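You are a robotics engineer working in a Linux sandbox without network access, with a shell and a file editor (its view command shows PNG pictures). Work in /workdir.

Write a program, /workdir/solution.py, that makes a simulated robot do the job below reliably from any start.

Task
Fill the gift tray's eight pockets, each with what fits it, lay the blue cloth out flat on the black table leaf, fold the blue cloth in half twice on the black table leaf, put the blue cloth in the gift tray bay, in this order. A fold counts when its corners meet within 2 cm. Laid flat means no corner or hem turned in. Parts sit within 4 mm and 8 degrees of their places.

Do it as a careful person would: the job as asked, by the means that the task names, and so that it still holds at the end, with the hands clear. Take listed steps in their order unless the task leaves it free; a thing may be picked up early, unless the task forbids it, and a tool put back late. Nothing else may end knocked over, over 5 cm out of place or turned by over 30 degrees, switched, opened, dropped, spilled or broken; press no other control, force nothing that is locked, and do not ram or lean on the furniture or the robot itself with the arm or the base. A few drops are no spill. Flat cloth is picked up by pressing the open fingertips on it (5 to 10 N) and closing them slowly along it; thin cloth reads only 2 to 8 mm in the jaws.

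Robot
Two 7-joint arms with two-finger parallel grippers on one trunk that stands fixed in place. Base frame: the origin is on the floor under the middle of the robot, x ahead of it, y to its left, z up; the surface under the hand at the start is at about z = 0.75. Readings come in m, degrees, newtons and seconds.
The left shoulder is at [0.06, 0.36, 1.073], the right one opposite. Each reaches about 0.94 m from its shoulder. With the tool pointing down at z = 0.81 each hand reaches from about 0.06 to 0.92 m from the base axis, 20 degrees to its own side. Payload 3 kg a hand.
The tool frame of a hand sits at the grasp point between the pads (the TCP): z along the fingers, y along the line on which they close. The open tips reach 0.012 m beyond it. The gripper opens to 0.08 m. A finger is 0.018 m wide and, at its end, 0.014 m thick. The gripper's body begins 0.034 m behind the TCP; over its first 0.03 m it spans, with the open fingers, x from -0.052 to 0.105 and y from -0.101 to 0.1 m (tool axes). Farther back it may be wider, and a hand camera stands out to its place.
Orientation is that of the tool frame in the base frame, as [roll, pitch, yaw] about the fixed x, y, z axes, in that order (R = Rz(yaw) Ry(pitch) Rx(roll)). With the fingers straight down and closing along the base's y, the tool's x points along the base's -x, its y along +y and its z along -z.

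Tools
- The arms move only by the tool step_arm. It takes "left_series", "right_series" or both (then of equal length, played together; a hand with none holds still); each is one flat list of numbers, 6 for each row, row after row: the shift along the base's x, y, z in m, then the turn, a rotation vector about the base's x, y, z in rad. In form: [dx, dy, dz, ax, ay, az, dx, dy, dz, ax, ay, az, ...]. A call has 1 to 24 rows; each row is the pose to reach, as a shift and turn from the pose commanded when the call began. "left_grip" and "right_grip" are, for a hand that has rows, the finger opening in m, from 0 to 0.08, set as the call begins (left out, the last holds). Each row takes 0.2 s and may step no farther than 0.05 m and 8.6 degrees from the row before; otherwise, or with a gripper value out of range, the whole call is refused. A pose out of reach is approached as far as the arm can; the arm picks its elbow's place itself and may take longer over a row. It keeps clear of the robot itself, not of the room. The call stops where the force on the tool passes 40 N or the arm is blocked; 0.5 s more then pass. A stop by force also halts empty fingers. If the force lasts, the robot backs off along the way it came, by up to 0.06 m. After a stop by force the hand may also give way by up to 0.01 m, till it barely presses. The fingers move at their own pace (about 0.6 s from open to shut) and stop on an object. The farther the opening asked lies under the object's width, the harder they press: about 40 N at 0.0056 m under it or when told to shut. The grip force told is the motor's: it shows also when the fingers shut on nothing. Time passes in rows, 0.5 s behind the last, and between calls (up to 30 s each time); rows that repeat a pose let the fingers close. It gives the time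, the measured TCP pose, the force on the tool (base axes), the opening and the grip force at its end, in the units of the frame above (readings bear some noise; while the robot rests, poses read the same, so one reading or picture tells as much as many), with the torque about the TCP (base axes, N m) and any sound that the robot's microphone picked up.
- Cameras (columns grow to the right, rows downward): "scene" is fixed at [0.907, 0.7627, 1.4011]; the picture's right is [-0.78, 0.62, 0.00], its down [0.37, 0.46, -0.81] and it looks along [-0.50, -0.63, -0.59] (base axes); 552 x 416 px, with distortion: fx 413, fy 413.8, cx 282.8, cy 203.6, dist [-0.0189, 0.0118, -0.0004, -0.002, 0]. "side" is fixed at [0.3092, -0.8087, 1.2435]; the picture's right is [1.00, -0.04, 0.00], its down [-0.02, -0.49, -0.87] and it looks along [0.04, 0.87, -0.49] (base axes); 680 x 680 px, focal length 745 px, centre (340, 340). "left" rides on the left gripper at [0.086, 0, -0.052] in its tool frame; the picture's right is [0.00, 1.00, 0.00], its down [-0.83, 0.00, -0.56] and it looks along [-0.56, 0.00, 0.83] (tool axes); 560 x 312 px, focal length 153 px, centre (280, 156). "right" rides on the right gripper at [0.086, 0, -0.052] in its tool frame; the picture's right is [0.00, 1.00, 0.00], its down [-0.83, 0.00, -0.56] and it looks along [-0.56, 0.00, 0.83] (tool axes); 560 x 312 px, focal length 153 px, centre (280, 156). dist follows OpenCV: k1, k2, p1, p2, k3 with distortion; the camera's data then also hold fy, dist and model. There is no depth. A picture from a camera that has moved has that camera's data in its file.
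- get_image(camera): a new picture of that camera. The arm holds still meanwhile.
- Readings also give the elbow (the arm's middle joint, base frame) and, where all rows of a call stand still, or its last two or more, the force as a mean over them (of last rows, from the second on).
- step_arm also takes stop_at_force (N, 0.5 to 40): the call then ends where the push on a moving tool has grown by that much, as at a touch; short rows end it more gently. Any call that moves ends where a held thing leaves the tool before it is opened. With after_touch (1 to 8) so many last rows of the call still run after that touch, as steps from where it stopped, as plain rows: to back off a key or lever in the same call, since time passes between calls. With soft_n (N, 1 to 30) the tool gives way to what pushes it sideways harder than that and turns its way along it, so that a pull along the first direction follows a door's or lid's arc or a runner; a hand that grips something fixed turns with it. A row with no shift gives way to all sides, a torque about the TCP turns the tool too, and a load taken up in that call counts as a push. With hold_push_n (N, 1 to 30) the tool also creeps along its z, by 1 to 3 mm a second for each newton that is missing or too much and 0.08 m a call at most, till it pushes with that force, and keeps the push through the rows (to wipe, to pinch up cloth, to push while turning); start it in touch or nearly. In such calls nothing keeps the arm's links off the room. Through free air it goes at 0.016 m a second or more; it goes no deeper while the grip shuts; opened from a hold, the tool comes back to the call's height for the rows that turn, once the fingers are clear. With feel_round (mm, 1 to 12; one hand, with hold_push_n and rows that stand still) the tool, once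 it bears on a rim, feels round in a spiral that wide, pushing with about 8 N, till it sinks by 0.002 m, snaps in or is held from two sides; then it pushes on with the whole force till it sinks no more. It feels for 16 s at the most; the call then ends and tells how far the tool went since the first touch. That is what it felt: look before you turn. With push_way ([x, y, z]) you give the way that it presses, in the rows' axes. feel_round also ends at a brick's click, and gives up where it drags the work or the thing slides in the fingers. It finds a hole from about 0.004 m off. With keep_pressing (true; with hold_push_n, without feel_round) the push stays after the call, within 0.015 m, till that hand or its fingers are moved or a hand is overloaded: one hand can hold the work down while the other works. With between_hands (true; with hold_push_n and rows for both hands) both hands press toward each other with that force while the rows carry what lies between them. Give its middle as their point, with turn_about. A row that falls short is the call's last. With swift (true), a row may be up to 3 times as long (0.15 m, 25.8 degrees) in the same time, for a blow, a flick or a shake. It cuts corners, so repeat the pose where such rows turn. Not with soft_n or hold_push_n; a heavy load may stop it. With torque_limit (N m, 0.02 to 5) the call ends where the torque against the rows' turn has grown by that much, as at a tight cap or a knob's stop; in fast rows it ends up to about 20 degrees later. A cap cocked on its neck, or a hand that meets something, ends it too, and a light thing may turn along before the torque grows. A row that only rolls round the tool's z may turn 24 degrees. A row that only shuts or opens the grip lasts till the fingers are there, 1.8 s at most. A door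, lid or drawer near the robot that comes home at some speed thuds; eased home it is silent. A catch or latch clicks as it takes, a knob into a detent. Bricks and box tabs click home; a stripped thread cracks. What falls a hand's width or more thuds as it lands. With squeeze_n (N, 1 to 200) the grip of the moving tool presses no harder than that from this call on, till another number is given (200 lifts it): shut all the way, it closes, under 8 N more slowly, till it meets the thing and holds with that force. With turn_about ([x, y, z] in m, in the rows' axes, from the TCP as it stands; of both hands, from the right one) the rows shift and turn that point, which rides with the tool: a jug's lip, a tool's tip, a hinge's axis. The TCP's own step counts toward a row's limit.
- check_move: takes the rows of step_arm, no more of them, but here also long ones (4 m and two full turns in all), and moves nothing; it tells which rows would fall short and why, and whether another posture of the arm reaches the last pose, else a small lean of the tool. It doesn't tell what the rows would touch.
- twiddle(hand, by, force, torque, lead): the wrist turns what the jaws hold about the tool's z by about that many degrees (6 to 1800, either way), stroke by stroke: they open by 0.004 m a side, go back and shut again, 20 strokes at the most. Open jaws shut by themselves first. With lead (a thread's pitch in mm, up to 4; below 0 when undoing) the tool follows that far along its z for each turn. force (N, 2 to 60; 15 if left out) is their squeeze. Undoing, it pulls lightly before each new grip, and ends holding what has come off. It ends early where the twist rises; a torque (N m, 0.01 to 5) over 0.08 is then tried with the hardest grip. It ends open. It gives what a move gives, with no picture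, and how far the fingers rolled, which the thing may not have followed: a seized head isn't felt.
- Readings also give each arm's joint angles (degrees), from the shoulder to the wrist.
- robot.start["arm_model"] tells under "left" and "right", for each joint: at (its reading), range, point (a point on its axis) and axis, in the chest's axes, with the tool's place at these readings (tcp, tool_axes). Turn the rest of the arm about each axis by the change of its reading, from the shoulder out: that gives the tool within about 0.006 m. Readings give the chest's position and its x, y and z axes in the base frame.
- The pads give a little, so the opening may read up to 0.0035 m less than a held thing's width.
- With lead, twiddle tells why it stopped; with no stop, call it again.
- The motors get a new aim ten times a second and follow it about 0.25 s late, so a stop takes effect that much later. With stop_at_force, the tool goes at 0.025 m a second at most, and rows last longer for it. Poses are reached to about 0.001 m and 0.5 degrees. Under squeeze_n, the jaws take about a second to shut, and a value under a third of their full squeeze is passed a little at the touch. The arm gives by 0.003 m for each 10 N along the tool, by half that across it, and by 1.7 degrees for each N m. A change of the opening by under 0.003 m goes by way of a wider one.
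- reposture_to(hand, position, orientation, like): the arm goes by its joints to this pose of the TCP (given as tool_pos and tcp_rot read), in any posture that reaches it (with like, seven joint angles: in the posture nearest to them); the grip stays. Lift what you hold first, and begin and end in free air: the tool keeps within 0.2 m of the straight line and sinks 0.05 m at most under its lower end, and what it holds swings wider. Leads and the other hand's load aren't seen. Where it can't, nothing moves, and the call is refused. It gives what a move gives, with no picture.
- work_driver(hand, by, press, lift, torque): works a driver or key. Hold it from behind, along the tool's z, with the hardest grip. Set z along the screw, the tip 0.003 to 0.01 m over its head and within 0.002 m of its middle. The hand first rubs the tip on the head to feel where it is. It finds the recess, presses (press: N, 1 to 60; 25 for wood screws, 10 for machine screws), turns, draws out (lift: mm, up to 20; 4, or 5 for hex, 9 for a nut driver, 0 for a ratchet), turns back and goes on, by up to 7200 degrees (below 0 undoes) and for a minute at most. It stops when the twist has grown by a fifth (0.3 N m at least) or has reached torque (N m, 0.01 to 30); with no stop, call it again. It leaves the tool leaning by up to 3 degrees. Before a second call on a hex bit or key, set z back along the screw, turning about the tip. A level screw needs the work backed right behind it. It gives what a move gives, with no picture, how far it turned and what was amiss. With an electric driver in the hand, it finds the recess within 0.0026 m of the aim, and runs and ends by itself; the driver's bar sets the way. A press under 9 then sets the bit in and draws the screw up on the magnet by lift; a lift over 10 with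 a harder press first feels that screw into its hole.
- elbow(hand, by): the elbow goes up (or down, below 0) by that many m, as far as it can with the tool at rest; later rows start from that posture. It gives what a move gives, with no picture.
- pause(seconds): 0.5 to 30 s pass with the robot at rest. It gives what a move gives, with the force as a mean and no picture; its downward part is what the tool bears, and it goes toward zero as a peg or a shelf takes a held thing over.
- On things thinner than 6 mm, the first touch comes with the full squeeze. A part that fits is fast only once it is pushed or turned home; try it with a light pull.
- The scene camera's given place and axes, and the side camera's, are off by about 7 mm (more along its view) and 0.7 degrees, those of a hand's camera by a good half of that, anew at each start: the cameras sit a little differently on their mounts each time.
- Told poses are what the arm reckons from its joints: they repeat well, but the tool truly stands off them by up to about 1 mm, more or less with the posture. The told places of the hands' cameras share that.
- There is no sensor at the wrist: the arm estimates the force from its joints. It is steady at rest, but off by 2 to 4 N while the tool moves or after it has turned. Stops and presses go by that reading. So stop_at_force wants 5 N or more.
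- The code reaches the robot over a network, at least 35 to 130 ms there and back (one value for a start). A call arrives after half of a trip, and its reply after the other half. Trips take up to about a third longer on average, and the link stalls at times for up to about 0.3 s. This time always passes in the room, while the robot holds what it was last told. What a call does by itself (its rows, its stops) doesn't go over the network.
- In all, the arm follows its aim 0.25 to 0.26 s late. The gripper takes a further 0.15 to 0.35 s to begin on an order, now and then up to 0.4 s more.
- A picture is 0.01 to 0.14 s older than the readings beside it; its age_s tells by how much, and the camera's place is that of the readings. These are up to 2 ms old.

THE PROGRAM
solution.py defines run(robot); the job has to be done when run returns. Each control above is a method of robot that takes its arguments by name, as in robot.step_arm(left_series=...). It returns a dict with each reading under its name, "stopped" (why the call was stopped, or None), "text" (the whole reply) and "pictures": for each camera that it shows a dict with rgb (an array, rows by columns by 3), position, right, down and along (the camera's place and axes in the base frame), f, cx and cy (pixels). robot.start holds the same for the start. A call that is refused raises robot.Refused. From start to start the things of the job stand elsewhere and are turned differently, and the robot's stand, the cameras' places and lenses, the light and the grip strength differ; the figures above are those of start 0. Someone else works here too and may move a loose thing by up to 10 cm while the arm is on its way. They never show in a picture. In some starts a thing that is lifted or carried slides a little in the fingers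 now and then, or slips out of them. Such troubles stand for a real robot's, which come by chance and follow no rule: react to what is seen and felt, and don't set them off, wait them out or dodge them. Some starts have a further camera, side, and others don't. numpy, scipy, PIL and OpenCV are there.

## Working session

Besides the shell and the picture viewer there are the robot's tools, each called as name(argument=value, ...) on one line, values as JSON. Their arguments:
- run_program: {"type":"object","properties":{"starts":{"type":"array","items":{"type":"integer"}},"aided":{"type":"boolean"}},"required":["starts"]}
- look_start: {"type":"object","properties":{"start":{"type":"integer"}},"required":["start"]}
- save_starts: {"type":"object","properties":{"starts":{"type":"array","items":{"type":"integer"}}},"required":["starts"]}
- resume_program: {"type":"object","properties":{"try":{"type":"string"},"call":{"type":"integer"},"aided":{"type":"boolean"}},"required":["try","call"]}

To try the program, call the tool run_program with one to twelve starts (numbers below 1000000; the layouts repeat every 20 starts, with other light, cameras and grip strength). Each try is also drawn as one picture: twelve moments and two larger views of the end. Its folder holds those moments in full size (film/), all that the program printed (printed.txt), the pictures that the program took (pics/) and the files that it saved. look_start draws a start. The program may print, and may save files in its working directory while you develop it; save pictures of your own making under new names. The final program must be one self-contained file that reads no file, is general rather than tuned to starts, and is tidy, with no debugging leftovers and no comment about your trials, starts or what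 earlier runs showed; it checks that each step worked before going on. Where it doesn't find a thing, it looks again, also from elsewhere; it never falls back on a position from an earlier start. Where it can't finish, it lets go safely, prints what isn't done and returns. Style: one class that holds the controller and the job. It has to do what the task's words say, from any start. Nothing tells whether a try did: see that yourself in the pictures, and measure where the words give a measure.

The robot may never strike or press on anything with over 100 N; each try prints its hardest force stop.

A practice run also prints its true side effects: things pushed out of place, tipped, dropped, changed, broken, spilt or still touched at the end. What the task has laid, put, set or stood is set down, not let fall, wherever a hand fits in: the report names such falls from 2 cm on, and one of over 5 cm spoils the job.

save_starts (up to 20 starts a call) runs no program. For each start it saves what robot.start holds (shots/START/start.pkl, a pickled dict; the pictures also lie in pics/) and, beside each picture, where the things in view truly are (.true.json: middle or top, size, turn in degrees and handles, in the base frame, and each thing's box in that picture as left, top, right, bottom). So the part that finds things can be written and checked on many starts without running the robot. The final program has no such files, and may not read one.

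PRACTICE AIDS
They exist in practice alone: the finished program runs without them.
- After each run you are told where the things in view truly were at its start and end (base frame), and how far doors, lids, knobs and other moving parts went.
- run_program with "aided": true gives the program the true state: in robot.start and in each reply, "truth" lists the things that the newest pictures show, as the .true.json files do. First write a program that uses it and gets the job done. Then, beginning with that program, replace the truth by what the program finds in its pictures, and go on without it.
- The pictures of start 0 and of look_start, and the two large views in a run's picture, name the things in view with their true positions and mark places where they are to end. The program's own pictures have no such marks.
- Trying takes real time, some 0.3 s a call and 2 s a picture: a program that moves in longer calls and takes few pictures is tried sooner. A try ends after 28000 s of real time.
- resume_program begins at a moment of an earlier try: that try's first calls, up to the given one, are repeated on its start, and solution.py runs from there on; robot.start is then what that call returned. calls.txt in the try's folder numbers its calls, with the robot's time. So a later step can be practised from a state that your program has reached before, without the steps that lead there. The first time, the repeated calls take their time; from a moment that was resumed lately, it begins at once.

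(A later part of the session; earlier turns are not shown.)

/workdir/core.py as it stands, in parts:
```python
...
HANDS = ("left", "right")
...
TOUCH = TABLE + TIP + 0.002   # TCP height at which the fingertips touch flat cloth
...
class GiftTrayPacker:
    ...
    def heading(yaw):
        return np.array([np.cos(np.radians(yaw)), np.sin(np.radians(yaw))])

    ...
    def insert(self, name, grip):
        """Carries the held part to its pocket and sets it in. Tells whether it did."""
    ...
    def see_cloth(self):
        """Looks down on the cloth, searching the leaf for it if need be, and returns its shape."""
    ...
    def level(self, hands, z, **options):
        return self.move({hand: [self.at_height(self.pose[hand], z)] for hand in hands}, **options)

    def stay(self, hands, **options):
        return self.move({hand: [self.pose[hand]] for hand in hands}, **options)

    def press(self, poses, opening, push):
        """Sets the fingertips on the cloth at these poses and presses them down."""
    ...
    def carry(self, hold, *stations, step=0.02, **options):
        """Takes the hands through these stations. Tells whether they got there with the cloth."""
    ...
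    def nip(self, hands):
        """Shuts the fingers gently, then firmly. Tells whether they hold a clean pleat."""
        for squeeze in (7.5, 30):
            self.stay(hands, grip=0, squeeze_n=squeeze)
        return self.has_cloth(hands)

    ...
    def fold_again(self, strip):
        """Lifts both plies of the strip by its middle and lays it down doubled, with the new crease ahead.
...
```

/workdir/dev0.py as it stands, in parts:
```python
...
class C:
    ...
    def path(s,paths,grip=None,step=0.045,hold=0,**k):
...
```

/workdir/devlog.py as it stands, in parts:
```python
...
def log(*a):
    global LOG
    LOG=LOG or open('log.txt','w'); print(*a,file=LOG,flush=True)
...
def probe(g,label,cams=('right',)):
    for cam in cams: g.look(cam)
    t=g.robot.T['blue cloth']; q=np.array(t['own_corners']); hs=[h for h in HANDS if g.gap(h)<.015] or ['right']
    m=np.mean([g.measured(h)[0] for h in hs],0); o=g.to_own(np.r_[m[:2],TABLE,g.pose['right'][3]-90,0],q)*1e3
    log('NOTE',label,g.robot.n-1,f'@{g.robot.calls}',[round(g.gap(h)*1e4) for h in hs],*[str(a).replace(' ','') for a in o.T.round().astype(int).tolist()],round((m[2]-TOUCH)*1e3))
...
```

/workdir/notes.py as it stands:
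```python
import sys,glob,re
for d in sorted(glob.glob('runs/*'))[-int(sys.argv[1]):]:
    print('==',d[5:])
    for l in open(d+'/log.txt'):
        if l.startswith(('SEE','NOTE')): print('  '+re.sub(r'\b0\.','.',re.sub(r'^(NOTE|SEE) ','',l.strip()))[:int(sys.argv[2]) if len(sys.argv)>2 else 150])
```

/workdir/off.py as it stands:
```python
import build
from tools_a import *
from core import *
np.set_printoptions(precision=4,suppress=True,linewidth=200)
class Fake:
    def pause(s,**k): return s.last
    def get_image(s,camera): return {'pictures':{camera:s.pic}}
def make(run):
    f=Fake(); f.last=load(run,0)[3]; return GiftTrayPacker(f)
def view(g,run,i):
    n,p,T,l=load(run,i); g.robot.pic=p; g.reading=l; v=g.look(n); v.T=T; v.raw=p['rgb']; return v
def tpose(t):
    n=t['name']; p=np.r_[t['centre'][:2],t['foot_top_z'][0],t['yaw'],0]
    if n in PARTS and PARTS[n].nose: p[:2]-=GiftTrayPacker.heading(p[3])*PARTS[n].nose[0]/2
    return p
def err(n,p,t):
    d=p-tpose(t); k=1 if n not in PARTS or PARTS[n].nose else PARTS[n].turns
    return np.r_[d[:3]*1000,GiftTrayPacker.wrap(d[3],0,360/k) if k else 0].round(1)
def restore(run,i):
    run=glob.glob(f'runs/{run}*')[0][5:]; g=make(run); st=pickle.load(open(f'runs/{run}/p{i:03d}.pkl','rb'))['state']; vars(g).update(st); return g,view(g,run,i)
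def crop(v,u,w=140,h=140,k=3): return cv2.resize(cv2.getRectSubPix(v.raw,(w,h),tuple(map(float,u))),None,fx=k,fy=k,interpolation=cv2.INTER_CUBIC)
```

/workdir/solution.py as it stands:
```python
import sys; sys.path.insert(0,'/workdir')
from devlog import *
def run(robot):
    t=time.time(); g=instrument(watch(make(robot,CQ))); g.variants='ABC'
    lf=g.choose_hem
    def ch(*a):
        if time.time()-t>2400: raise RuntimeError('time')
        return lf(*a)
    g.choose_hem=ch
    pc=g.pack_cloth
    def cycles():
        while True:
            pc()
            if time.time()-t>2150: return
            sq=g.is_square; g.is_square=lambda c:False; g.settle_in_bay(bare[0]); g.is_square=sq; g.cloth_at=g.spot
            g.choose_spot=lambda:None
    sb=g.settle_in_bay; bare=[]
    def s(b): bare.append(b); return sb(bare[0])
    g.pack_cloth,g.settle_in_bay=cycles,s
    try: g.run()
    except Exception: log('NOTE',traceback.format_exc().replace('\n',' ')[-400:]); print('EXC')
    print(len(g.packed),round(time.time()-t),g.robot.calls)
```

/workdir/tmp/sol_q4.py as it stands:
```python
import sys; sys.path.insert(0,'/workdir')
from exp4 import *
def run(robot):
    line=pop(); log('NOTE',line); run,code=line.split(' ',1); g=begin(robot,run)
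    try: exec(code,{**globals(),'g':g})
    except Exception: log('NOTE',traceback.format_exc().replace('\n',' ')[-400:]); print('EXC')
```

run_program(starts=[137,125,139,131,120,122], aided=true)

```text
start 137: the program ran to its end; ended at 1886 s after 864 calls; force stops 2, the hardest at 40 N; side effects: none; picture: runs/098_start137/film.png
truly, at the start (base frame, m): gift tray middle [0.315, -0.347, 0.758], turned -2.0 degrees; cleaner bottle middle [0.384, 0.43, 0.763], turned -15.0 degrees; mini driver middle [0.413, 0.093, 0.758], turned -10.0 degrees; lens brush middle [0.33, 0.247, 0.759], turned -148.0 degrees; gel pot middle [0.296, 0.146, 0.761], turned 88.0 degrees; pad pot middle [0.376, 0.339, 0.76], turned 3.0 degrees; screw vial middle [0.504, 0.357, 0.763], turned -138.0 degrees; hook box middle [0.487, 0.153, 0.759], turned -53.0 degrees; wax cube middle [0.428, 0.215, 0.761], turned -14.0 degrees; blue cloth middle [0.299, -0.014, 0.766], its own corners [[0.261, 0.079, 0.751], [0.285, -0.023, 0.75], [0.318, -0.125, 0.751], [0.365, 0.06, 0.752]], 35% lying open; black table leaf top [0.368, 0.0, 0.75], turned -90.0 degrees; gift tray bay top [0.318, -0.288, 0.753], turned -2.0 degrees; corner tab middle [0.591, 0.119, 0.807], turned to 5.0 degrees (shut 0.0, open 90.0); box near end wall middle [0.596, 0.166, 0.806], turned to 3.0 degrees (shut 0.0, open 90.0); corner tab middle [0.591, 0.117, 0.804], turned to 0.0 degrees (shut 0.0, open 90.0); box near end wall middle [0.595, 0.164, 0.803], turned to 0.0 degrees (shut 0.0, open 90.0)
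truly, at the end (base frame, m): gift tray middle [0.314, -0.349, 0.758], turned -2.0 degrees; cleaner bottle middle [0.275, -0.423, 0.767], turned -2.0 degrees; mini driver middle [0.272, -0.384, 0.762], turned 177.0 degrees; lens brush middle [0.363, -0.388, 0.763], turned -2.0 degrees; gel pot middle [0.373, -0.432, 0.765], turned 161.0 degrees; pad pot middle [0.334, -0.466, 0.764], turned 121.0 degrees; screw vial middle [0.378, -0.473, 0.767], turned -157.0 degrees; hook box middle [0.246, -0.464, 0.763], turned 177.0 degrees; wax cube middle [0.292, -0.465, 0.765], turned -2.0 degrees; blue cloth middle [0.367, 0.001, 0.752], its own corners [[0.487, -0.121, 0.757], [0.248, -0.117, 0.755], [0.246, 0.124, 0.751], [0.48, 0.104, 0.751]], 97% lying open; black table leaf top [0.368, 0.0, 0.75], turned -90.0 degrees; gift tray bay top [0.316, -0.29, 0.753], turned -2.0 degrees; torn plastic bag middle [0.515, 0.534, 0.752], its own corners [[0.471, 0.433, 0.752], [0.563, 0.433, 0.751], [0.563, 0.643, 0.753], [0.471, 0.643, 0.753]], 100% lying open; lid ear middle [0.596, 0.416, 0.814], turned to 90.0 degrees (shut 0.0, open 90.0); box near end wall middle [0.591, 0.404, 0.766], turned to 90.0 degrees (shut 0.0, open 90.0); tuck flap middle [0.675, 0.42, 0.843], turned to 90.0 degrees (shut 0.0, open 105.0)
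truly, parts that move: corner tab turns from 0 (shut) to 90 (open) degrees: 5 at the start, 0 to 5 on the way, 5 at the end; box near end wall turns from 0 (shut) to 90 (open) degrees: 3 at the start, 3 to 3 on the way, 3 at the end; corner tab turns from 0 (shut) to 90 (open) degrees: 0 at the start, 0 to 0 on the way, 0 at the end; box near end wall turns from 0 (shut) to 90 (open) degrees: 0 at the start, 0 to 0 on the way, 0 at the end; tuck flap turns from 0 (shut) to 105 (open) degrees: 90 at the start, 90 to 90 on the way, 90 at the end; lid ear turns from 0 (shut) to 90 (open) degrees: 0 at the start, 0 to 0 on the way, 0 at the end; lid ear turns from 0 (shut) to 90 (open) degrees: 0 at the start, 0 to 0 on the way, 0 at the end; lid ear turns from 0 (shut) to 90 (open) degrees: 90 at the start, 90 to 90 on the way, 90 at the end
Done: filling the pockets
Not done: laying the cloth flat, folding it and putting it in the bay; the last look at the pockets (time)
8 2524 864

start 125: the program ran to its end; ended at 1609 s after 1011 calls; force stops 0; side effects: post box lid was changed; picture: runs/098_start125/film.png
truly, at the start (base frame, m): gift tray middle [0.426, -0.285, 0.758], turned 166.0 degrees; cleaner bottle middle [0.419, 0.17, 0.763], turned -120.0 degrees; mini driver middle [0.55, 0.384, 0.758], turned 95.0 degrees; lens brush middle [0.613, 0.249, 0.759], turned 14.0 degrees; gel pot middle [0.432, 0.323, 0.761], turned 164.0 degrees; pad pot middle [0.348, 0.289, 0.76], turned 175.0 degrees; screw vial middle [0.607, 0.09, 0.763], turned -82.0 degrees; hook box middle [0.513, 0.243, 0.759], turned 151.0 degrees; wax cube middle [0.566, 0.029, 0.761], turned 156.0 degrees; blue cloth middle [0.46, 0.022, 0.764], its own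 corners [[0.436, 0.116, 0.751], [0.443, 0.012, 0.75], [0.505, -0.105, 0.751], [0.529, 0.103, 0.751]], 39% lying open; black table leaf top [0.468, 0.05, 0.75], turned -90.0 degrees; gift tray bay top [0.411, -0.342, 0.753], turned 166.0 degrees; box near end wall middle [0.696, 0.216, 0.806], turned to 3.0 degrees (shut 0.0, open 90.0); box near end wall middle [0.695, 0.214, 0.803], turned to 0.0 degrees (shut 0.0, open 90.0); corner tab middle [0.691, 0.169, 0.807], turned to 5.0 degrees (shut 0.0, open 90.0); corner tab middle [0.704, 0.262, 0.805], turned to 0.0 degrees (shut 0.0, open 90.0)
truly, at the end (base frame, m): gift tray middle [0.428, -0.285, 0.758], turned 165.0 degrees; cleaner bottle middle [0.482, -0.222, 0.767], turned 165.0 degrees; mini driver middle [0.478, -0.26, 0.762], turned 165.0 degrees; lens brush middle [0.389, -0.236, 0.763], turned 166.0 degrees; gel pot middle [0.389, -0.194, 0.765], turned 31.0 degrees; pad pot middle [0.436, -0.168, 0.764], turned 162.0 degrees; screw vial middle [0.394, -0.151, 0.767], turned -125.0 degrees; hook box middle [0.52, -0.19, 0.763], turned 165.0 degrees; wax cube middle [0.475, -0.177, 0.765], turned -15.0 degrees; blue cloth middle [0.46, 0.022, 0.764], its own corners [[0.436, 0.116, 0.751], [0.443, 0.012, 0.75], [0.505, -0.105, 0.751], [0.529, 0.103, 0.751]], 39% lying open; black table leaf top [0.468, 0.05, 0.75], turned -90.0 degrees; gift tray bay top [0.413, -0.342, 0.753], turned 165.0 degrees; torn plastic bag middle [0.616, 0.584, 0.752], its own corners [[0.571, 0.483, 0.752], [0.663, 0.483, 0.751], [0.663, 0.693, 0.753], [0.571, 0.693, 0.753]], 100% lying open; lid ear middle [0.727, 0.436, 0.809], turned to 90.0 degrees (shut 0.0, open 90.0)
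truly, parts that move: box near end wall turns from 0 (shut) to 90 (open) degrees: 3 at the start, 3 to 3 on the way, 3 at the end; box near end wall turns from 0 (shut) to 90 (open) degrees: 0 at the start, 0 to 0 on the way, 0 at the end; corner tab turns from 0 (shut) to 90 (open) degrees: 5 at the start, 0 to 5 on the way, 5 at the end; lid ear turns from 0 (shut) to 90 (open) degrees: 0 at the start, 0 to 0 on the way, 0 at the end; corner tab turns from 0 (shut) to 90 (open) degrees: 0 at the start, 0 to 0 on the way, 0 at the end; lid ear turns from 0 (shut) to 90 (open) degrees: 0 at the start, 0 to 0 on the way, 0 at the end; left temple arm turns from 85 (shut) to 0 (open) degrees: -0 at the start, -0 to -0 on the way, -0 at the end; corner tab turns from 0 (shut) to 90 (open) degrees: 0 at the start, 0 to 90 on the way, 90 at the end
Not done: filling the pockets; laying the cloth flat, folding it and putting it in the bay; the last look at the pockets (no pocket holds the screw vial or the pad pot or the cleaner bottle)
5 1407 1011

start 139: the program ran to its end; ended at 958 s after 599 calls; force stops 0; side effects: none; picture: runs/098_start139/film.png
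truly, at the start (base frame, m): gift tray middle [0.58, -0.331, 0.758], turned 87.0 degrees; cleaner bottle middle [0.672, 0.016, 0.763], turned -86.0 degrees; mini driver middle [0.463, 0.165, 0.758], turned -165.0 degrees; lens brush middle [0.599, 0.19, 0.759], turned 42.0 degrees; gel pot middle [0.464, 0.07, 0.761], turned -25.0 degrees; pad pot middle [0.678, 0.185, 0.76], turned 44.0 degrees; screw vial middle [0.734, 0.078, 0.763], turned 171.0 degrees; hook box middle [0.607, 0.063, 0.759], turned -133.0 degrees; wax cube middle [0.573, 0.333, 0.761], turned 33.0 degrees; blue cloth middle [0.56, -0.078, 0.764], its own corners [[0.536, 0.016, 0.751], [0.543, -0.088, 0.75], [0.607, -0.204, 0.751], [0.629, 0.003, 0.751]], 39% lying open; black table leaf top [0.568, -0.05, 0.75], turned -90.0 degrees; gift tray bay top [0.521, -0.328, 0.753], turned 87.0 degrees; lid ear middle [0.812, 0.207, 0.804], turned to 0.0 degrees (shut 0.0, open 90.0); lid ear middle [0.811, 0.204, 0.802], turned to 0.0 degrees (shut 0.0, open 90.0); corner tab middle [0.804, 0.162, 0.805], turned to 0.0 degrees (shut 0.0, open 90.0); lid ear middle [0.796, 0.366, 0.814], turned to 90.0 degrees (shut 0.0, open 90.0)
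truly, at the end (base frame, m): gift tray middle [0.525, -0.41, 0.758], turned 88.0 degrees; cleaner bottle middle [0.599, -0.448, 0.767], turned 89.0 degrees; mini driver middle [0.561, -0.452, 0.762], turned 89.0 degrees; lens brush middle [0.564, -0.36, 0.763], turned 88.0 degrees; gel pot middle [0.606, -0.351, 0.765], turned 138.0 degrees; pad pot middle [0.641, -0.39, 0.764], turned 26.0 degrees; screw vial middle [0.648, -0.346, 0.767], turned 153.0 degrees; hook box middle [0.64, -0.476, 0.763], turned -91.0 degrees; wax cube middle [0.64, -0.431, 0.765], turned 179.0 degrees; blue cloth middle [0.56, -0.078, 0.764], its own corners [[0.536, 0.016, 0.751], [0.543, -0.088, 0.75], [0.607, -0.204, 0.751], [0.629, 0.003, 0.751]], 39% lying open; black table leaf top [0.568, -0.05, 0.75], turned -90.0 degrees; gift tray bay top [0.466, -0.408, 0.753], turned 88.0 degrees; torn plastic bag middle [0.715, 0.484, 0.752], its own corners [[0.671, 0.383, 0.752], [0.763, 0.383, 0.751], [0.763, 0.593, 0.753], [0.671, 0.593, 0.753]], 100% lying open
truly, parts that move: lid ear turns from 0 (shut) to 90 (open) degrees: 0 at the start, 0 to 0 on the way, 0 at the end; lid ear turns from 0 (shut) to 90 (open) degrees: 0 at the start, 0 to 0 on the way, 0 at the end; corner tab turns from 0 (shut) to 90 (open) degrees: 0 at the start, 0 to 90 on the way, 90 at the end; lid ear turns from 0 (shut) to 90 (open) degrees: 90 at the start, 90 to 90 on the way, 90 at the end; left temple arm turns from 85 (shut) to 0 (open) degrees: -0 at the start, -0 to -0 on the way, -0 at the end; right temple arm turns from 88 (shut) to 0 (open) degrees: 0 at the start, 0 to 0 on the way, 0 at the end; box near end wall turns from 0 (shut) to 90 (open) degrees: 3 at the start, 3 to 3 on the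 way, 3 at the end; corner tab turns from 0 (shut) to 90 (open) degrees: 5 at the start, 0 to 5 on the way, 5 at the end
Not done: filling the pockets; laying the cloth flat, folding it and putting it in the bay; the last look at the pockets (no pocket holds the cleaner bottle)
7 816 599

start 131: the program ran to its end; ended at 855 s after 525 calls; force stops 0; side effects: none; picture: runs/098_start131/film.png
truly, at the start (base frame, m): gift tray middle [0.606, -0.419, 0.758], turned -2.0 degrees; cleaner bottle middle [0.555, 0.26, 0.763], turned -167.0 degrees; mini driver middle [0.72, 0.048, 0.758], turned -176.0 degrees; lens brush middle [0.665, 0.146, 0.759], turned 83.0 degrees; gel pot middle [0.687, 0.375, 0.761], turned -127.0 degrees; pad pot middle [0.784, 0.169, 0.76], turned -86.0 degrees; screw vial middle [0.501, 0.151, 0.763], turned -45.0 degrees; hook box middle [0.533, 0.076, 0.759], turned -179.0 degrees; wax cube middle [0.677, -0.021, 0.761], turned 78.0 degrees; blue cloth middle [0.574, -0.156, 0.763], its own corners [[0.546, -0.065, 0.751], [0.563, -0.169, 0.75], [0.555, -0.266, 0.751], [0.652, -0.079, 0.751]], 35% lying open; black table leaf top [0.618, -0.1, 0.75], turned -90.0 degrees; gift tray bay top [0.608, -0.36, 0.753], turned -2.0 degrees; corner tab middle [0.854, 0.112, 0.805], turned to 0.0 degrees (shut 0.0, open 90.0); box near end wall middle [0.846, 0.066, 0.806], turned to 3.0 degrees (shut 0.0, open 90.0); lid ear middle [0.862, 0.157, 0.804], turned to 0.0 degrees (shut 0.0, open 90.0); box near end wall middle [0.845, 0.064, 0.803], turned to 0.0 degrees (shut 0.0, open 90.0)
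truly, at the end (base frame, m): gift tray middle [0.605, -0.422, 0.758], turned -1.0 degrees; cleaner bottle middle [0.567, -0.497, 0.767], turned -2.0 degrees; mini driver middle [0.563, -0.459, 0.762], turned -2.0 degrees; lens brush middle [0.655, -0.461, 0.763], turned -1.0 degrees; gel pot middle [0.665, -0.504, 0.765], turned -55.0 degrees; pad pot middle [0.626, -0.538, 0.764], turned -104.0 degrees; screw vial middle [0.67, -0.546, 0.767], turned -62.0 degrees; hook box middle [0.538, -0.536, 0.763], turned 179.0 degrees; wax cube middle [0.584, -0.538, 0.765], turned 89.0 degrees; blue cloth middle [0.574, -0.156, 0.763], its own corners [[0.546, -0.065, 0.751], [0.563, -0.169, 0.75], [0.555, -0.266, 0.751], [0.652, -0.079, 0.751]], 35% lying open; black table leaf top [0.618, -0.1, 0.75], turned -90.0 degrees; gift tray bay top [0.607, -0.363, 0.753], turned -1.0 degrees
truly, parts that move: corner tab turns from 0 (shut) to 90 (open) degrees: 0 at the start, 0 to 90 on the way, 90 at the end; box near end wall turns from 0 (shut) to 90 (open) degrees: 3 at the start, 3 to 3 on the way, 3 at the end; lid ear turns from 0 (shut) to 90 (open) degrees: 0 at the start, 0 to 90 on the way, 90 at the end; box near end wall turns from 0 (shut) to 90 (open) degrees: 0 at the start, 0 to 0 on the way, 0 at the end; left temple arm turns from 85 (shut) to 0 (open) degrees: -0 at the start, -0 to -0 on the way, -0 at the end; corner tab turns from 0 (shut) to 90 (open) degrees: 5 at the start, 0 to 5 on the way, 5 at the end; corner tab turns from 0 (shut) to 90 (open) degrees: 0 at the start, 0 to 0 on the way, 0 at the end; box near end wall turns from 0 (shut) to 90 (open) degrees: 90 at the start, 0 to 90 on the way, 90 at the end
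Not done: filling the pockets; laying the cloth flat, folding it and putting it in the bay; the last look at the pockets (no pocket holds the cleaner bottle)
7 708 525

start 120: the program ran to its end; ended at 2093 s after 943 calls; force stops 0; side effects: none; picture: runs/098_start120/film.png
truly, at the start (base frame, m): gift tray middle [0.382, -0.228, 0.758], turned -7.0 degrees; cleaner bottle middle [0.398, 0.32, 0.763], turned -135.0 degrees; mini driver middle [0.54, 0.131, 0.758], turned -135.0 degrees; lens brush middle [0.529, 0.256, 0.759], turned -170.0 degrees; gel pot middle [0.429, 0.208, 0.761], turned -27.0 degrees; pad pot middle [0.492, 0.573, 0.76], turned -49.0 degrees; screw vial middle [0.584, 0.356, 0.763], turned 23.0 degrees; hook box middle [0.517, 0.337, 0.759], turned -8.0 degrees; wax cube middle [0.374, 0.414, 0.761], turned -104.0 degrees; blue cloth middle [0.392, 0.049, 0.765], its own corners [[0.362, 0.155, 0.751], [0.368, 0.041, 0.75], [0.42, -0.065, 0.751], [0.458, 0.119, 0.751]], 35% lying open; black table leaf top [0.418, 0.1, 0.75], turned -90.0 degrees; gift tray bay top [0.389, -0.17, 0.753], turned -7.0 degrees; lid ear middle [0.662, 0.356, 0.804], turned to 0.0 degrees (shut 0.0, open 90.0); lid ear middle [0.661, 0.354, 0.802], turned to 0.0 degrees (shut 0.0, open 90.0); corner tab middle [0.654, 0.312, 0.805], turned to 0.0 degrees (shut 0.0, open 90.0); lid ear middle [0.646, 0.516, 0.814], turned to 90.0 degrees (shut 0.0, open 90.0)
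truly, at the end (base frame, m): gift tray middle [0.382, -0.227, 0.758], turned -7.0 degrees; cleaner bottle middle [0.338, -0.296, 0.767], turned -7.0 degrees; mini driver middle [0.335, -0.259, 0.762], turned -7.0 degrees; lens brush middle [0.428, -0.269, 0.763], turned -6.0 degrees; gel pot middle [0.434, -0.312, 0.765], turned 41.0 degrees; pad pot middle [0.391, -0.343, 0.764], turned -77.0 degrees; screw vial middle [0.434, -0.355, 0.767], turned -6.0 degrees; hook box middle [0.304, -0.335, 0.763], turned -7.0 degrees; wax cube middle [0.35, -0.341, 0.765], turned -97.0 degrees; blue cloth middle [0.414, 0.105, 0.759], its own corners [[0.417, 0.178, 0.754], [0.458, 0.209, 0.751], [0.385, 0.023, 0.752], [0.335, 0.057, 0.755]], 44% lying open; black table leaf top [0.418, 0.1, 0.75], turned -90.0 degrees; gift tray bay top [0.389, -0.168, 0.753], turned -7.0 degrees; torn plastic bag middle [0.566, 0.634, 0.752], its own corners [[0.521, 0.533, 0.752], [0.613, 0.533, 0.751], [0.613, 0.743, 0.753], [0.521, 0.743, 0.753]], 100% lying open; lid ear middle [0.646, 0.516, 0.814], turned to 90.0 degrees (shut 0.0, open 90.0); corner tab middle [0.643, 0.517, 0.769], turned to 90.0 degrees (shut 0.0, open 90.0); box near end wall middle [0.641, 0.503, 0.766], turned to 90.0 degrees (shut 0.0, open 90.0)
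truly, parts that move: lid ear turns from 0 (shut) to 90 (open) degrees: 0 at the start, 0 to 0 on the way, 0 at the end; lid ear turns from 0 (shut) to 90 (open) degrees: 0 at the start, 0 to 0 on the way, 0 at the end; corner tab turns from 0 (shut) to 90 (open) degrees: 0 at the start, 0 to 90 on the way, 90 at the end; lid ear turns from 0 (shut) to 90 (open) degrees: 90 at the start, 90 to 90 on the way, 90 at the end; box near end wall turns from 0 (shut) to 90 (open) degrees: 3 at the start, 3 to 3 on the way, 3 at the end; corner tab turns from 0 (shut) to 90 (open) degrees: 0 at the start, 0 to 5 on the way, 5 at the end; box near end wall turns from 0 (shut) to 90 (open) degrees: 0 at the start, 0 to 0 on the way, 0 at the end; corner tab turns from 0 (shut) to 90 (open) degrees: 0 at the start, 0 to 0 on the way, 0 at the end
Done: filling the pockets
Not done: laying the cloth flat, folding it and putting it in the bay; the last look at the pockets (time)
8 2797 943

start 122: the program ran to its end; ended at 2036 s after 953 calls; force stops 0; side effects: none; picture: runs/098_start122/film.png
truly, at the start (base frame, m): gift tray middle [0.501, -0.394, 0.758], turned -176.0 degrees; cleaner bottle middle [0.571, 0.392, 0.763], turned 175.0 degrees; mini driver middle [0.433, 0.393, 0.758], turned 110.0 degrees; lens brush middle [0.416, 0.202, 0.759], turned 98.0 degrees; gel pot middle [0.563, 0.184, 0.761], turned 15.0 degrees; pad pot middle [0.623, 0.299, 0.76], turned -106.0 degrees; screw vial middle [0.623, 0.068, 0.763], turned 162.0 degrees; hook box middle [0.526, 0.094, 0.759], turned 95.0 degrees; wax cube middle [0.553, 0.301, 0.761], turned 93.0 degrees; blue cloth middle [0.475, -0.06, 0.765], its own corners [[0.442, 0.041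, 0.751], [0.433, -0.061, 0.752], [0.502, -0.201, 0.751], [0.554, -0.002, 0.751]], 36% lying open; black table leaf top [0.518, 0.0, 0.75], turned -90.0 degrees; gift tray bay top [0.504, -0.452, 0.753], turned -176.0 degrees; box near end wall middle [0.746, 0.166, 0.806], turned to 3.0 degrees (shut 0.0, open 90.0); corner tab middle [0.741, 0.119, 0.807], turned to 5.0 degrees (shut 0.0, open 90.0); box near end wall middle [0.745, 0.164, 0.803], turned to 0.0 degrees (shut 0.0, open 90.0); corner tab middle [0.741, 0.117, 0.804], turned to 0.0 degrees (shut 0.0, open 90.0)
truly, at the end (base frame, m): gift tray middle [0.502, -0.392, 0.758], turned -176.0 degrees; cleaner bottle middle [0.534, -0.315, 0.767], turned -176.0 degrees; mini driver middle [0.542, -0.353, 0.762], turned -177.0 degrees; lens brush middle [0.449, -0.359, 0.763], turned -176.0 degrees; gel pot middle [0.436, -0.317, 0.765], turned -85.0 degrees; pad pot middle [0.471, -0.279, 0.764], turned -113.0 degrees; screw vial middle [0.427, -0.276, 0.767], turned 155.0 degrees; hook box middle [0.558, -0.272, 0.763], turned -177.0 degrees; wax cube middle [0.513, -0.276, 0.765], turned 94.0 degrees; blue cloth middle [0.493, 0.001, 0.752], its own corners [[0.386, -0.121, 0.751], [0.386, 0.119, 0.751], [0.584, 0.124, 0.753], [0.561, -0.099, 0.764]], 78% lying open; black table leaf top [0.518, 0.0, 0.75], turned -90.0 degrees; gift tray bay top [0.506, -0.451, 0.753], turned -176.0 degrees; torn plastic bag middle [0.665, 0.534, 0.752], its own corners [[0.621, 0.433, 0.752], [0.713, 0.433, 0.751], [0.713, 0.643, 0.753], [0.621, 0.643, 0.753]], 100% lying open
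truly, parts that move: box near end wall turns from 0 (shut) to 90 (open) degrees: 3 at the start, 3 to 3 on the way, 3 at the end; corner tab turns from 0 (shut) to 90 (open) degrees: 5 at the start, 0 to 5 on the way, 5 at the end; box near end wall turns from 0 (shut) to 90 (open) degrees: 0 at the start, 0 to 0 on the way, 0 at the end; corner tab turns from 0 (shut) to 90 (open) degrees: 0 at the start, 0 to 0 on the way, 0 at the end; lid ear turns from 0 (shut) to 90 (open) degrees: 90 at the start, 90 to 90 on the way, 90 at the end; lid ear turns from 0 (shut) to 90 (open) degrees: 0 at the start, 0 to 0 on the way, 0 at the end; corner tab turns from 0 (shut) to 90 (open) degrees: 0 at the start, 0 to 90 on the way, 90 at the end; box near end wall turns from 0 (shut) to 90 (open) degrees: 3 at the start, 0 to 90 on the way, 3 at the end
Done: filling the pockets
Not done: laying the cloth flat, folding it and putting it in the bay; the last look at the pockets (time)
8 2512 953
```

```bash
cd /workdir; python3 fs.py 098 | cut -c1-700
```

```text
== 098_start120 81@295 ?[156,231] z53 [114,118,188,103] [228,119] | 
  Da185D(c@349).38D.67D.93qF[336,334]qF[335,336]iFFFFF[342,344] | 97@516 s [-58,-62,-58,-58] t [-124,-119,121,124] | vB | r98 | gaps [25, 22] | pin99 [118,109,-110,-119] | hang[22,41,40,22] | no carry @539 [0.0025, 0.0022] clock: 1087.3 left_tool_pos: [0.2348, 0.0917, 0.9333] left_tcp_rot: [-180.0, 15.8, 89.8] left_force | 101@552 ?[136,232] z27 [181,28,116,49] [164,132] | 102@554 ?[136,232] z27 [181,28,116,49] [164,132] | 
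  D.39D.44D.86q.9iFFFFF[342,340] | 118@744 s [-63,-62,-58,-59] t [-122,120,120,-124] | vC | r119 | gaps [35, 20] | pin120 [108,-107,-117,115] | hang[44,45,16,14] | no carry @765 [0.0035, 0.002] clock: 1645.2 left_tool_pos: [0.236, 0.0927, 0.9311] left_tcp_rot: [-180.0, 16.0, 89.8] left_force:  | 122@778 ?[196,230] z40 [24,114,156,198] [131,174] | 123@780 ?[197,232] z40 [24,114,156,198] [131,174] | 
  D.85q.86i.94q.94iFFFF[348,342] | 133@901 s [-59,-58,-63,-62] t [123,-121,-124,118] | vA | r134 | gaps [25, 92] | hard 92 | pin135 [-108,108,109,-100] | hang[29,18,45,52] | no carry @926 [0.0025, 0.0025] clock: 2052.7 left_tool_pos: [0.2362, 0.0922, 0.9301] left_tcp_rot: [179.9, 16.1, 90.0] left_force: | 137@939 ?[145,258] z32 [51,200,61,146] [158,196] | 138@941 ?[144,258] z32 [51,200,61,146] [158,196] 
== 098_start122 86@331 ?[147,242] z51 [102,156,206,120] [249,135] | 
  D.72DFFFFF[346,345] | 95@445 s [-58,-61,-61,-59] t [123,122,-123,-122] | vB | r96 | gaps [33, 20] | pin97 [-117,-108,112,116] | hang[17,41,40,17] | 100@477 ?[141,151] z30 [45,13,66,41] [57,59] | 101@479 ?[142,150] z30 [45,13,66,41] [57,59] Da148D.63D.78D.96q.94i.94q.95q.95i.96q.96i.83D.96q.96i.97q.96q.96i.96q.96i.83D.96q.96q.96i.81q.81q.88i.96q.82i.84D.83q.9i.95q.95i.96q.96i.78
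== 098_start125  
== 098_start131  
== 098_start137 72@249 ?[161,213] z55 [105,107,191,106] [212,115] | 
  D(c@292)(c@295).42D(c@320).56D.9q.9q.89i.96qF[343,335]iFFFFF[346,344] | 89@470 s [-58,-59,-64,-59] t [124,-123,-119,119] | vA | r90 | gaps [24, 95] | hard 95 | pin91 [-112,112,109,-99] | hang[19,17,44,52] | 94@506 ?[141,153] z21 [10,48,4,43] [40,51] | 95@508 ?[141,153] z21 [10,48,4,43] [40,51] Da165D(p@563).33D.45D.87q.9q.92i.91q.92i.92q.93q.93i.94D.95q.94q.95i.94q.94i.94q.95q.94i.96
== 098_start139  
```

```bash
cd /workdir; cat hj.py; python3 hj.py 4 098_start120:98,119,134,135 098_start122:96 098_start137:90,91 093_start114:92; grep -h "NOTE ridge" runs/098*/log.txt
```

```text
import sys; sys.path.insert(0,'/workdir')
from off import *
ims=[]
for a in sys.argv[2:]:
    r,ids=a.split(':')
    for i in map(int,ids.split(',')):
        g,v=restore(r,i); im=cv2.resize(v.raw[185:295,200:360],None,fx=2,fy=2,interpolation=cv2.INTER_CUBIC); im=np.clip(im*1.4,0,255).astype(np.uint8); cv2.putText(im,f'{r[-2:]}:{i}',(3,15),0,.5,(255,255,0)); ims.append(im)
grid(ims,int(sys.argv[1]))
NOTE ridge 98 @531 [220] [118,110,-112,-119] [-4,-7,-4,-3] [1,1,9,1] 1
NOTE ridge 119 @757 [35] [112,-110,-116,114] [-104,-99,-95,-99] [3,5,1,1] 1
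NOTE ridge 134 @917 [25] [-108,109,111,-104] [-103,-98,-100,-103] [3,1,4,11] 2
NOTE ridge 96 @458 [238] [-119,-112,115,116] [0,-5,-8,-3] [1,3,2,1] 0
NOTE ridge 90 @486 [24] [-113,112,108,-108] [-102,-99,-100,-102] [1,1,3,4] 3
```

View /workdir/tmp/a.png

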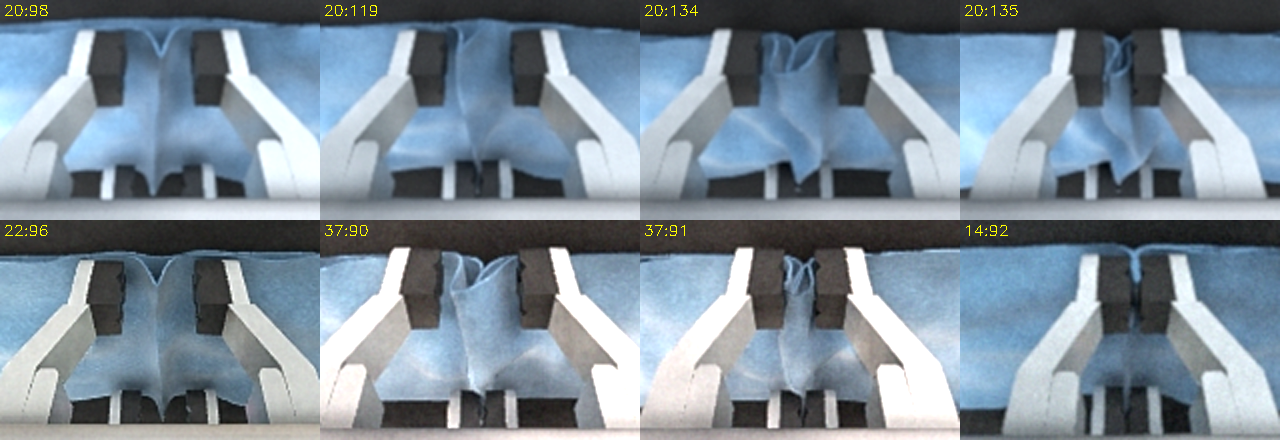

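```bash
cd /workdir; cat >> exp4.py <<'E'
def f2(g,op,seq,up,push=7,off=0,crease=False):
    """seq: list of (hands, gap)"""
    def take(P):
        P={h:p+np.r_[off*g.heading(P['right'][3]-90),0,0,0] for h,p in P.items()}
        assert g.press(P,op,push)
        for hs,gap in seq:
            g.stay([h for h in HANDS if h[0] in hs],rest=1,hold_push_n=push,grip=gap,squeeze_n=200)
        probe(g,'ridge')
        if up: g.level(HANDS,TOUCH+up,step=.004)
        return g.nip(HANDS)
    ld=g.land
    def land(h):
        probe(g,'pinched'); x,y,z,b=h.station; h.station[2]=g.pose['right'][2]; g.carry(h,(x,y,TOUCH+.15,b),step=.015,rest=2); probe(g,'hang'); return ld(h)
    g.take_middle,g.land=take,land
    g.fold_again(g.see_cloth()); g.see_cloth()
E
cp tmp/sol_q4.py solution.py; cat > tmp/queue.txt <<'E'
098_start122 f2(g,.068,[('lr',.05),('lr',.025)],.012)
098_start122 f2(g,.038,[('l',.012),('r',.018)],.004)
098_start122 f2(g,.068,[('l',.045),('lr',.025)],.005)
E
cat > tmp/flat2.py <<'E'
import sys,re; sys.path.insert(0,'/workdir')
from off import *
for r in('098_start122','098_start137'):
    for l in open(f'runs/{r}/log.txt'):
        w=l.split()
        if w[0]=='SEE' and w[2]=='?' and float(w[4])>.93: print(r[-2:],l.strip()[4:].replace('0.','.'))
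E
python3 tmp/flat2.py | cut -c1-120 | awk 'NR%2' | head -24
```

```text
22 110 ? @611 .97 .96 [247,250] .97 z13 [241,237,220,222] [343,306] 2:.7 1:.5 0:.8
22 112 ? @628 .96 .94 [248,248] .96 z14 [239,237,223,218] [342,305] 2:.3 1:.7 0:.7
22 114 ? @645 .96 .95 [246,250] .96 z14 [244,234,223,216] [341,307] 1:.6 0:.9 2:1.5
22 116 ? @664 .98 .96 [248,252] .96 z14 [239,239,222,225] [344,309] 0:1.3 -:4.5 2:.4 1:.5
22 120 ? @712 .98 .96 [247,250] .97 z14 [244,234,225,220] [342,309] 1:.9 0:1.2 -:4.5 2:.6
22 122 ? @731 .97 .96 [248,250] .97 z14 [238,239,222,225] [344,308] 0:.9 2:.9 1:.9
22 124 ? @749 .98 .96 [249,249] .96 z14 [240,238,224,220] [344,306] 2:.8 1:.9 0:1.1
22 128 ? @797 .97 .96 [248,250] .97 z14 [241,237,224,220] [341,309] 2:1.0 1:1.2 0:1.7 -:4.2
22 130 ? @816 .98 .96 [249,249] .97 z14 [239,239,221,225] [342,310] 0:1.1 -:4.0 2:.9 1:.6
22 139 ? @914 .95 .95 [247,251] .95 z15 [244,236,219,224] [343,308] 2:1.8 1:.5 0:1.3
22 141 ? @932 .97 .96 [249,249] .97 z15 [244,238,221,225] [344,311] 1:.7 0:.3 2:1.3
37 82 ? @396 .96 .96 [248,251] .96 z10 [243,241,234,239] [344,333] 1:.0 0:.3 3:1.6 2:.5
37 117 ? @776 .94 .95 [245,250] .97 z12 [232,241,244,231] [340,330] 2:1.1 1:.5 0:3.3 3:2.0
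37 119 ? @798 .96 .95 [247,249] .96 z12 [232,243,239,226] [342,323] 0:2.2 3:1.7 2:1.1 1:.4
37 122 ? @830 .94 .94 [249,249] .95 z11 [234,245,241,223] [342,324] 3:2.7 2:2.0 1:.3 0:2.9
37 124 ? @852 .95 .94 [246,250] .96 z11 [237,242,243,225] [342,327] 1:.4 0:2.3 3:1.9 2:1.5
```

resume_program(try="098_start122", call=445, aided=true)

```text
start 122: the program ran to its end; ended at 872 s after 32 calls; force stops 0; side effects: none; picture: runs/099_start122/film.png
truly, at the start (base frame, m): gift tray middle [0.501, -0.394, 0.758], turned -176.0 degrees; cleaner bottle middle [0.571, 0.392, 0.763], turned 175.0 degrees; mini driver middle [0.433, 0.393, 0.758], turned 110.0 degrees; lens brush middle [0.416, 0.202, 0.759], turned 98.0 degrees; gel pot middle [0.563, 0.184, 0.761], turned 15.0 degrees; pad pot middle [0.623, 0.299, 0.76], turned -106.0 degrees; screw vial middle [0.623, 0.068, 0.763], turned 162.0 degrees; hook box middle [0.526, 0.094, 0.759], turned 95.0 degrees; wax cube middle [0.553, 0.301, 0.761], turned 93.0 degrees; blue cloth middle [0.475, -0.06, 0.765], its own corners [[0.442, 0.041, 0.751], [0.433, -0.061, 0.752], [0.502, -0.201, 0.751], [0.554, -0.002, 0.751]], 36% lying open; black table leaf top [0.518, 0.0, 0.75], turned -90.0 degrees; gift tray bay top [0.504, -0.452, 0.753], turned -176.0 degrees; box near end wall middle [0.746, 0.166, 0.806], turned to 3.0 degrees (shut 0.0, open 90.0); corner tab middle [0.741, 0.119, 0.807], turned to 5.0 degrees (shut 0.0, open 90.0); box near end wall middle [0.745, 0.164, 0.803], turned to 0.0 degrees (shut 0.0, open 90.0); corner tab middle [0.741, 0.117, 0.804], turned to 0.0 degrees (shut 0.0, open 90.0)
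truly, at the end (base frame, m): gift tray middle [0.502, -0.392, 0.758], turned -176.0 degrees; cleaner bottle middle [0.534, -0.315, 0.767], turned -176.0 degrees; mini driver middle [0.542, -0.353, 0.762], turned -177.0 degrees; lens brush middle [0.449, -0.359, 0.763], turned -176.0 degrees; gel pot middle [0.436, -0.317, 0.765], turned -85.0 degrees; pad pot middle [0.471, -0.279, 0.764], turned -113.0 degrees; screw vial middle [0.427, -0.276, 0.767], turned 155.0 degrees; hook box middle [0.558, -0.272, 0.763], turned -177.0 degrees; wax cube middle [0.513, -0.276, 0.765], turned 94.0 degrees; blue cloth middle [0.523, -0.054, 0.753], its own corners [[0.453, -0.101, 0.751], [0.461, -0.107, 0.754], [0.478, -0.122, 0.756], [0.478, -0.117, 0.756]], 28% lying open; black table leaf top [0.518, 0.0, 0.75], turned -90.0 degrees; gift tray bay top [0.506, -0.451, 0.753], turned -176.0 degrees; left temple arm middle [0.75, -0.159, 0.779], turned to -0.0 degrees (shut 85.0, open 0.0); corner tab middle [0.741, 0.119, 0.807], turned to 5.0 degrees (shut 0.0, open 90.0); corner tab middle [0.741, 0.117, 0.804], turned to 0.0 degrees (shut 0.0, open 90.0); box near end wall middle [0.745, 0.164, 0.803], turned to 0.0 degrees (shut 0.0, open 90.0)
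truly, parts that move: box near end wall turns from 0 (shut) to 90 (open) degrees: 3 at the start, 3 to 3 on the way, 3 at the end; corner tab turns from 0 (shut) to 90 (open) degrees: 5 at the start, 0 to 5 on the way, 5 at the end; box near end wall turns from 0 (shut) to 90 (open) degrees: 0 at the start, 0 to 0 on the way, 0 at the end; corner tab turns from 0 (shut) to 90 (open) degrees: 0 at the start, 0 to 0 on the way, 0 at the end; lid ear turns from 0 (shut) to 90 (open) degrees: 90 at the start, 90 to 90 on the way, 90 at the end; lid ear turns from 0 (shut) to 90 (open) degrees: 0 at the start, 0 to 0 on the way, 0 at the end; corner tab turns from 0 (shut) to 90 (open) degrees: 0 at the start, 0 to 90 on the way, 90 at the end; box near end wall turns from 0 (shut) to 90 (open) degrees: 3 at the start, 0 to 90 on the way, 0 at the end
```

resume_program(try="098_start122", call=445, aided=true)

```text
start 122: the program ran to its end; ended at 874 s after 33 calls; force stops 0; side effects: none; picture: runs/100_start122/film.png
truly, at the start (base frame, m): gift tray middle [0.501, -0.394, 0.758], turned -176.0 degrees; cleaner bottle middle [0.571, 0.392, 0.763], turned 175.0 degrees; mini driver middle [0.433, 0.393, 0.758], turned 110.0 degrees; lens brush middle [0.416, 0.202, 0.759], turned 98.0 degrees; gel pot middle [0.563, 0.184, 0.761], turned 15.0 degrees; pad pot middle [0.623, 0.299, 0.76], turned -106.0 degrees; screw vial middle [0.623, 0.068, 0.763], turned 162.0 degrees; hook box middle [0.526, 0.094, 0.759], turned 95.0 degrees; wax cube middle [0.553, 0.301, 0.761], turned 93.0 degrees; blue cloth middle [0.475, -0.06, 0.765], its own corners [[0.442, 0.041, 0.751], [0.433, -0.061, 0.752], [0.502, -0.201, 0.751], [0.554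, -0.002, 0.751]], 36% lying open; black table leaf top [0.518, 0.0, 0.75], turned -90.0 degrees; gift tray bay top [0.504, -0.452, 0.753], turned -176.0 degrees; box near end wall middle [0.746, 0.166, 0.806], turned to 3.0 degrees (shut 0.0, open 90.0); corner tab middle [0.741, 0.119, 0.807], turned to 5.0 degrees (shut 0.0, open 90.0); box near end wall middle [0.745, 0.164, 0.803], turned to 0.0 degrees (shut 0.0, open 90.0); corner tab middle [0.741, 0.117, 0.804], turned to 0.0 degrees (shut 0.0, open 90.0)
truly, at the end (base frame, m): gift tray middle [0.502, -0.392, 0.758], turned -176.0 degrees; cleaner bottle middle [0.534, -0.315, 0.767], turned -176.0 degrees; mini driver middle [0.542, -0.353, 0.762], turned -177.0 degrees; lens brush middle [0.449, -0.359, 0.763], turned -176.0 degrees; gel pot middle [0.436, -0.317, 0.765], turned -85.0 degrees; pad pot middle [0.471, -0.279, 0.764], turned -113.0 degrees; screw vial middle [0.427, -0.276, 0.767], turned 155.0 degrees; hook box middle [0.558, -0.272, 0.763], turned -177.0 degrees; wax cube middle [0.513, -0.276, 0.765], turned 94.0 degrees; blue cloth middle [0.507, -0.043, 0.754], its own corners [[0.434, -0.082, 0.751], [0.449, -0.105, 0.753], [0.454, -0.104, 0.752], [0.434, -0.071, 0.751]], 28% lying open; black table leaf top [0.518, 0.0, 0.75], turned -90.0 degrees; gift tray bay top [0.506, -0.451, 0.753], turned -176.0 degrees; left temple arm middle [0.75, -0.159, 0.779], turned to -0.0 degrees (shut 85.0, open 0.0); corner tab middle [0.741, 0.119, 0.807], turned to 5.0 degrees (shut 0.0, open 90.0); corner tab middle [0.741, 0.117, 0.804], turned to 0.0 degrees (shut 0.0, open 90.0); box near end wall middle [0.746, 0.166, 0.806], turned to 3.0 degrees (shut 0.0, open 90.0)
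truly, parts that move: box near end wall turns from 0 (shut) to 90 (open) degrees: 3 at the start, 3 to 3 on the way, 3 at the end; corner tab turns from 0 (shut) to 90 (open) degrees: 5 at the start, 0 to 5 on the way, 5 at the end; box near end wall turns from 0 (shut) to 90 (open) degrees: 0 at the start, 0 to 0 on the way, 0 at the end; corner tab turns from 0 (shut) to 90 (open) degrees: 0 at the start, 0 to 0 on the way, 0 at the end; box near end wall turns from 0 (shut) to 90 (open) degrees: 3 at the start, 0 to 3 on the way, 3 at the end; left temple arm turns from 85 (shut) to 0 (open) degrees: -0 at the start, -0 to -0 on the way, -0 at the end; right temple arm turns from 88 (shut) to 0 (open) degrees: 0 at the start, 0 to 0 on the way, 0 at the end
```

resume_program(try="098_start122", call=445, aided=true)

```text
start 122: the program ran to its end; ended at 876 s after 33 calls; force stops 0; side effects: none; picture: runs/101_start122/film.png
truly, at the start (base frame, m): gift tray middle [0.501, -0.394, 0.758], turned -176.0 degrees; cleaner bottle middle [0.571, 0.392, 0.763], turned 175.0 degrees; mini driver middle [0.433, 0.393, 0.758], turned 110.0 degrees; lens brush middle [0.416, 0.202, 0.759], turned 98.0 degrees; gel pot middle [0.563, 0.184, 0.761], turned 15.0 degrees; pad pot middle [0.623, 0.299, 0.76], turned -106.0 degrees; screw vial middle [0.623, 0.068, 0.763], turned 162.0 degrees; hook box middle [0.526, 0.094, 0.759], turned 95.0 degrees; wax cube middle [0.553, 0.301, 0.761], turned 93.0 degrees; blue cloth middle [0.475, -0.06, 0.765], its own corners [[0.442, 0.041, 0.751], [0.433, -0.061, 0.752], [0.502, -0.201, 0.751], [0.554, -0.002, 0.751]], 36% lying open; black table leaf top [0.518, 0.0, 0.75], turned -90.0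 degrees; gift tray bay top [0.504, -0.452, 0.753], turned -176.0 degrees; box near end wall middle [0.746, 0.166, 0.806], turned to 3.0 degrees (shut 0.0, open 90.0); corner tab middle [0.741, 0.119, 0.807], turned to 5.0 degrees (shut 0.0, open 90.0); box near end wall middle [0.745, 0.164, 0.803], turned to 0.0 degrees (shut 0.0, open 90.0); corner tab middle [0.741, 0.117, 0.804], turned to 0.0 degrees (shut 0.0, open 90.0)
truly, at the end (base frame, m): gift tray middle [0.502, -0.392, 0.758], turned -176.0 degrees; cleaner bottle middle [0.534, -0.315, 0.767], turned -176.0 degrees; mini driver middle [0.542, -0.353, 0.762], turned -177.0 degrees; lens brush middle [0.449, -0.359, 0.763], turned -176.0 degrees; gel pot middle [0.436, -0.317, 0.765], turned -85.0 degrees; pad pot middle [0.471, -0.279, 0.764], turned -113.0 degrees; screw vial middle [0.427, -0.276, 0.767], turned 155.0 degrees; hook box middle [0.558, -0.272, 0.763], turned -177.0 degrees; wax cube middle [0.513, -0.276, 0.765], turned 94.0 degrees; blue cloth middle [0.524, -0.05, 0.754], its own corners [[0.465, -0.109, 0.755], [0.464, -0.109, 0.756], [0.474, -0.109, 0.753], [0.457, -0.093, 0.752]], 26% lying open; black table leaf top [0.518, 0.0, 0.75], turned -90.0 degrees; gift tray bay top [0.506, -0.451, 0.753], turned -176.0 degrees; left temple arm middle [0.75, -0.159, 0.779], turned to -0.0 degrees (shut 85.0, open 0.0); corner tab middle [0.741, 0.119, 0.807], turned to 5.0 degrees (shut 0.0, open 90.0); corner tab middle [0.741, 0.117, 0.804], turned to 0.0 degrees (shut 0.0, open 90.0); box near end wall middle [0.745, 0.164, 0.803], turned to 0.0 degrees (shut 0.0, open 90.0)
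truly, parts that move: box near end wall turns from 0 (shut) to 90 (open) degrees: 3 at the start, 3 to 3 on the way, 3 at the end; corner tab turns from 0 (shut) to 90 (open) degrees: 5 at the start, 0 to 5 on the way, 5 at the end; box near end wall turns from 0 (shut) to 90 (open) degrees: 0 at the start, 0 to 0 on the way, 0 at the end; corner tab turns from 0 (shut) to 90 (open) degrees: 0 at the start, 0 to 0 on the way, 0 at the end; box near end wall turns from 0 (shut) to 90 (open) degrees: 3 at the start, 0 to 3 on the way, 0 at the end; left temple arm turns from 85 (shut) to 0 (open) degrees: -0 at the start, -0 to -0 on the way, -0 at the end; right temple arm turns from 88 (shut) to 0 (open) degrees: 0 at the start, 0 to 0 on the way, 0 at the end
```

```bash
cd /workdir; python3 notes.py 3; python3 hj.py 3 099:1 100:1 101:1 099:2 100:2 101:2
```

```text
== 099_start122
  098_start122 f2(g,.068,[('lr',.05),('lr',.025)],.012)
  0 STRIP @4 .52 .51 [127,252] .98 z9 s [-58,-61,-61,-59] t [123,123,-123,-122] z [1,4,1,1]
  fold_again
  ridge 1 @12 [248] [-102,-101,101,100] [-5,-7,-8,-6] [1,4,1,1] 0
  pinched 2 @16 [26, 26] [-101,-99,99,97] [-51,-55,-57,-56] [1,4,2,1] 9
  hang 3 @18 [26, 26] [-1,-2,19,12] [-52,-59,-65,-61] [35,45,52,53] 148
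  5 ? @32 .28 a171 [132,140] .92 z18 s [-14,-6,11,11] t [11,5,-10,-5] z [1,4,6,6] MAX 33
== 100_start122
  098_start122 f2(g,.038,[('l',.012),('r',.018)],.004)
  0 STRIP @4 .52 .51 [127,252] .98 z9 s [-58,-61,-62,-59] t [123,123,-123,-122] z [1,4,1,1]
  fold_again
  ridge 1 @13 [122] [-117,-113,112,116] [-99,-104,-107,-102] [1,4,1,1] 1
  pinched 2 @17 [23, 20] [-115,-111,111,119] [-49,-54,-58,-49] [1,3,2,1] 2
  hang 3 @19 [23, 20] [-7,-1,12,8] [-37,-55,-58,-36] [24,39,38,23] 148
  5 ? @33 .28 a173 [139,142] .88 z23 s [-9,6,11,-9] t [8,-14,-13,20] z [1,3,2,1] MAX 39
== 101_start122
  098_start122 f2(g,.068,[('l',.045),('lr',.025)],.005)
  0 STRIP @4 .52 .51 [127,252] .98 z9 s [-58,-61,-62,-59] t [123,123,-123,-122] z [1,4,1,1]
  fold_again
  ridge 1 @13 [281] [-102,-100,102,101] [-5,-7,-9,-6] [1,4,1,1] 0
  pinched 2 @17 [26, 40] [-98,-97,100,102] [-55,-58,-58,-54] [1,4,1,1] 2
  hang 3 @19 [26, 40] [-4,-6,11,1] [-58,-57,-58,-45] [53,54,53,43] 150
  5 SQUARE @33 .26 a163 [129,131] .96 z14 s [0,-1,9,-8] t [-4,-4,-4,12] z [5,6,3,2] MAX 23
```

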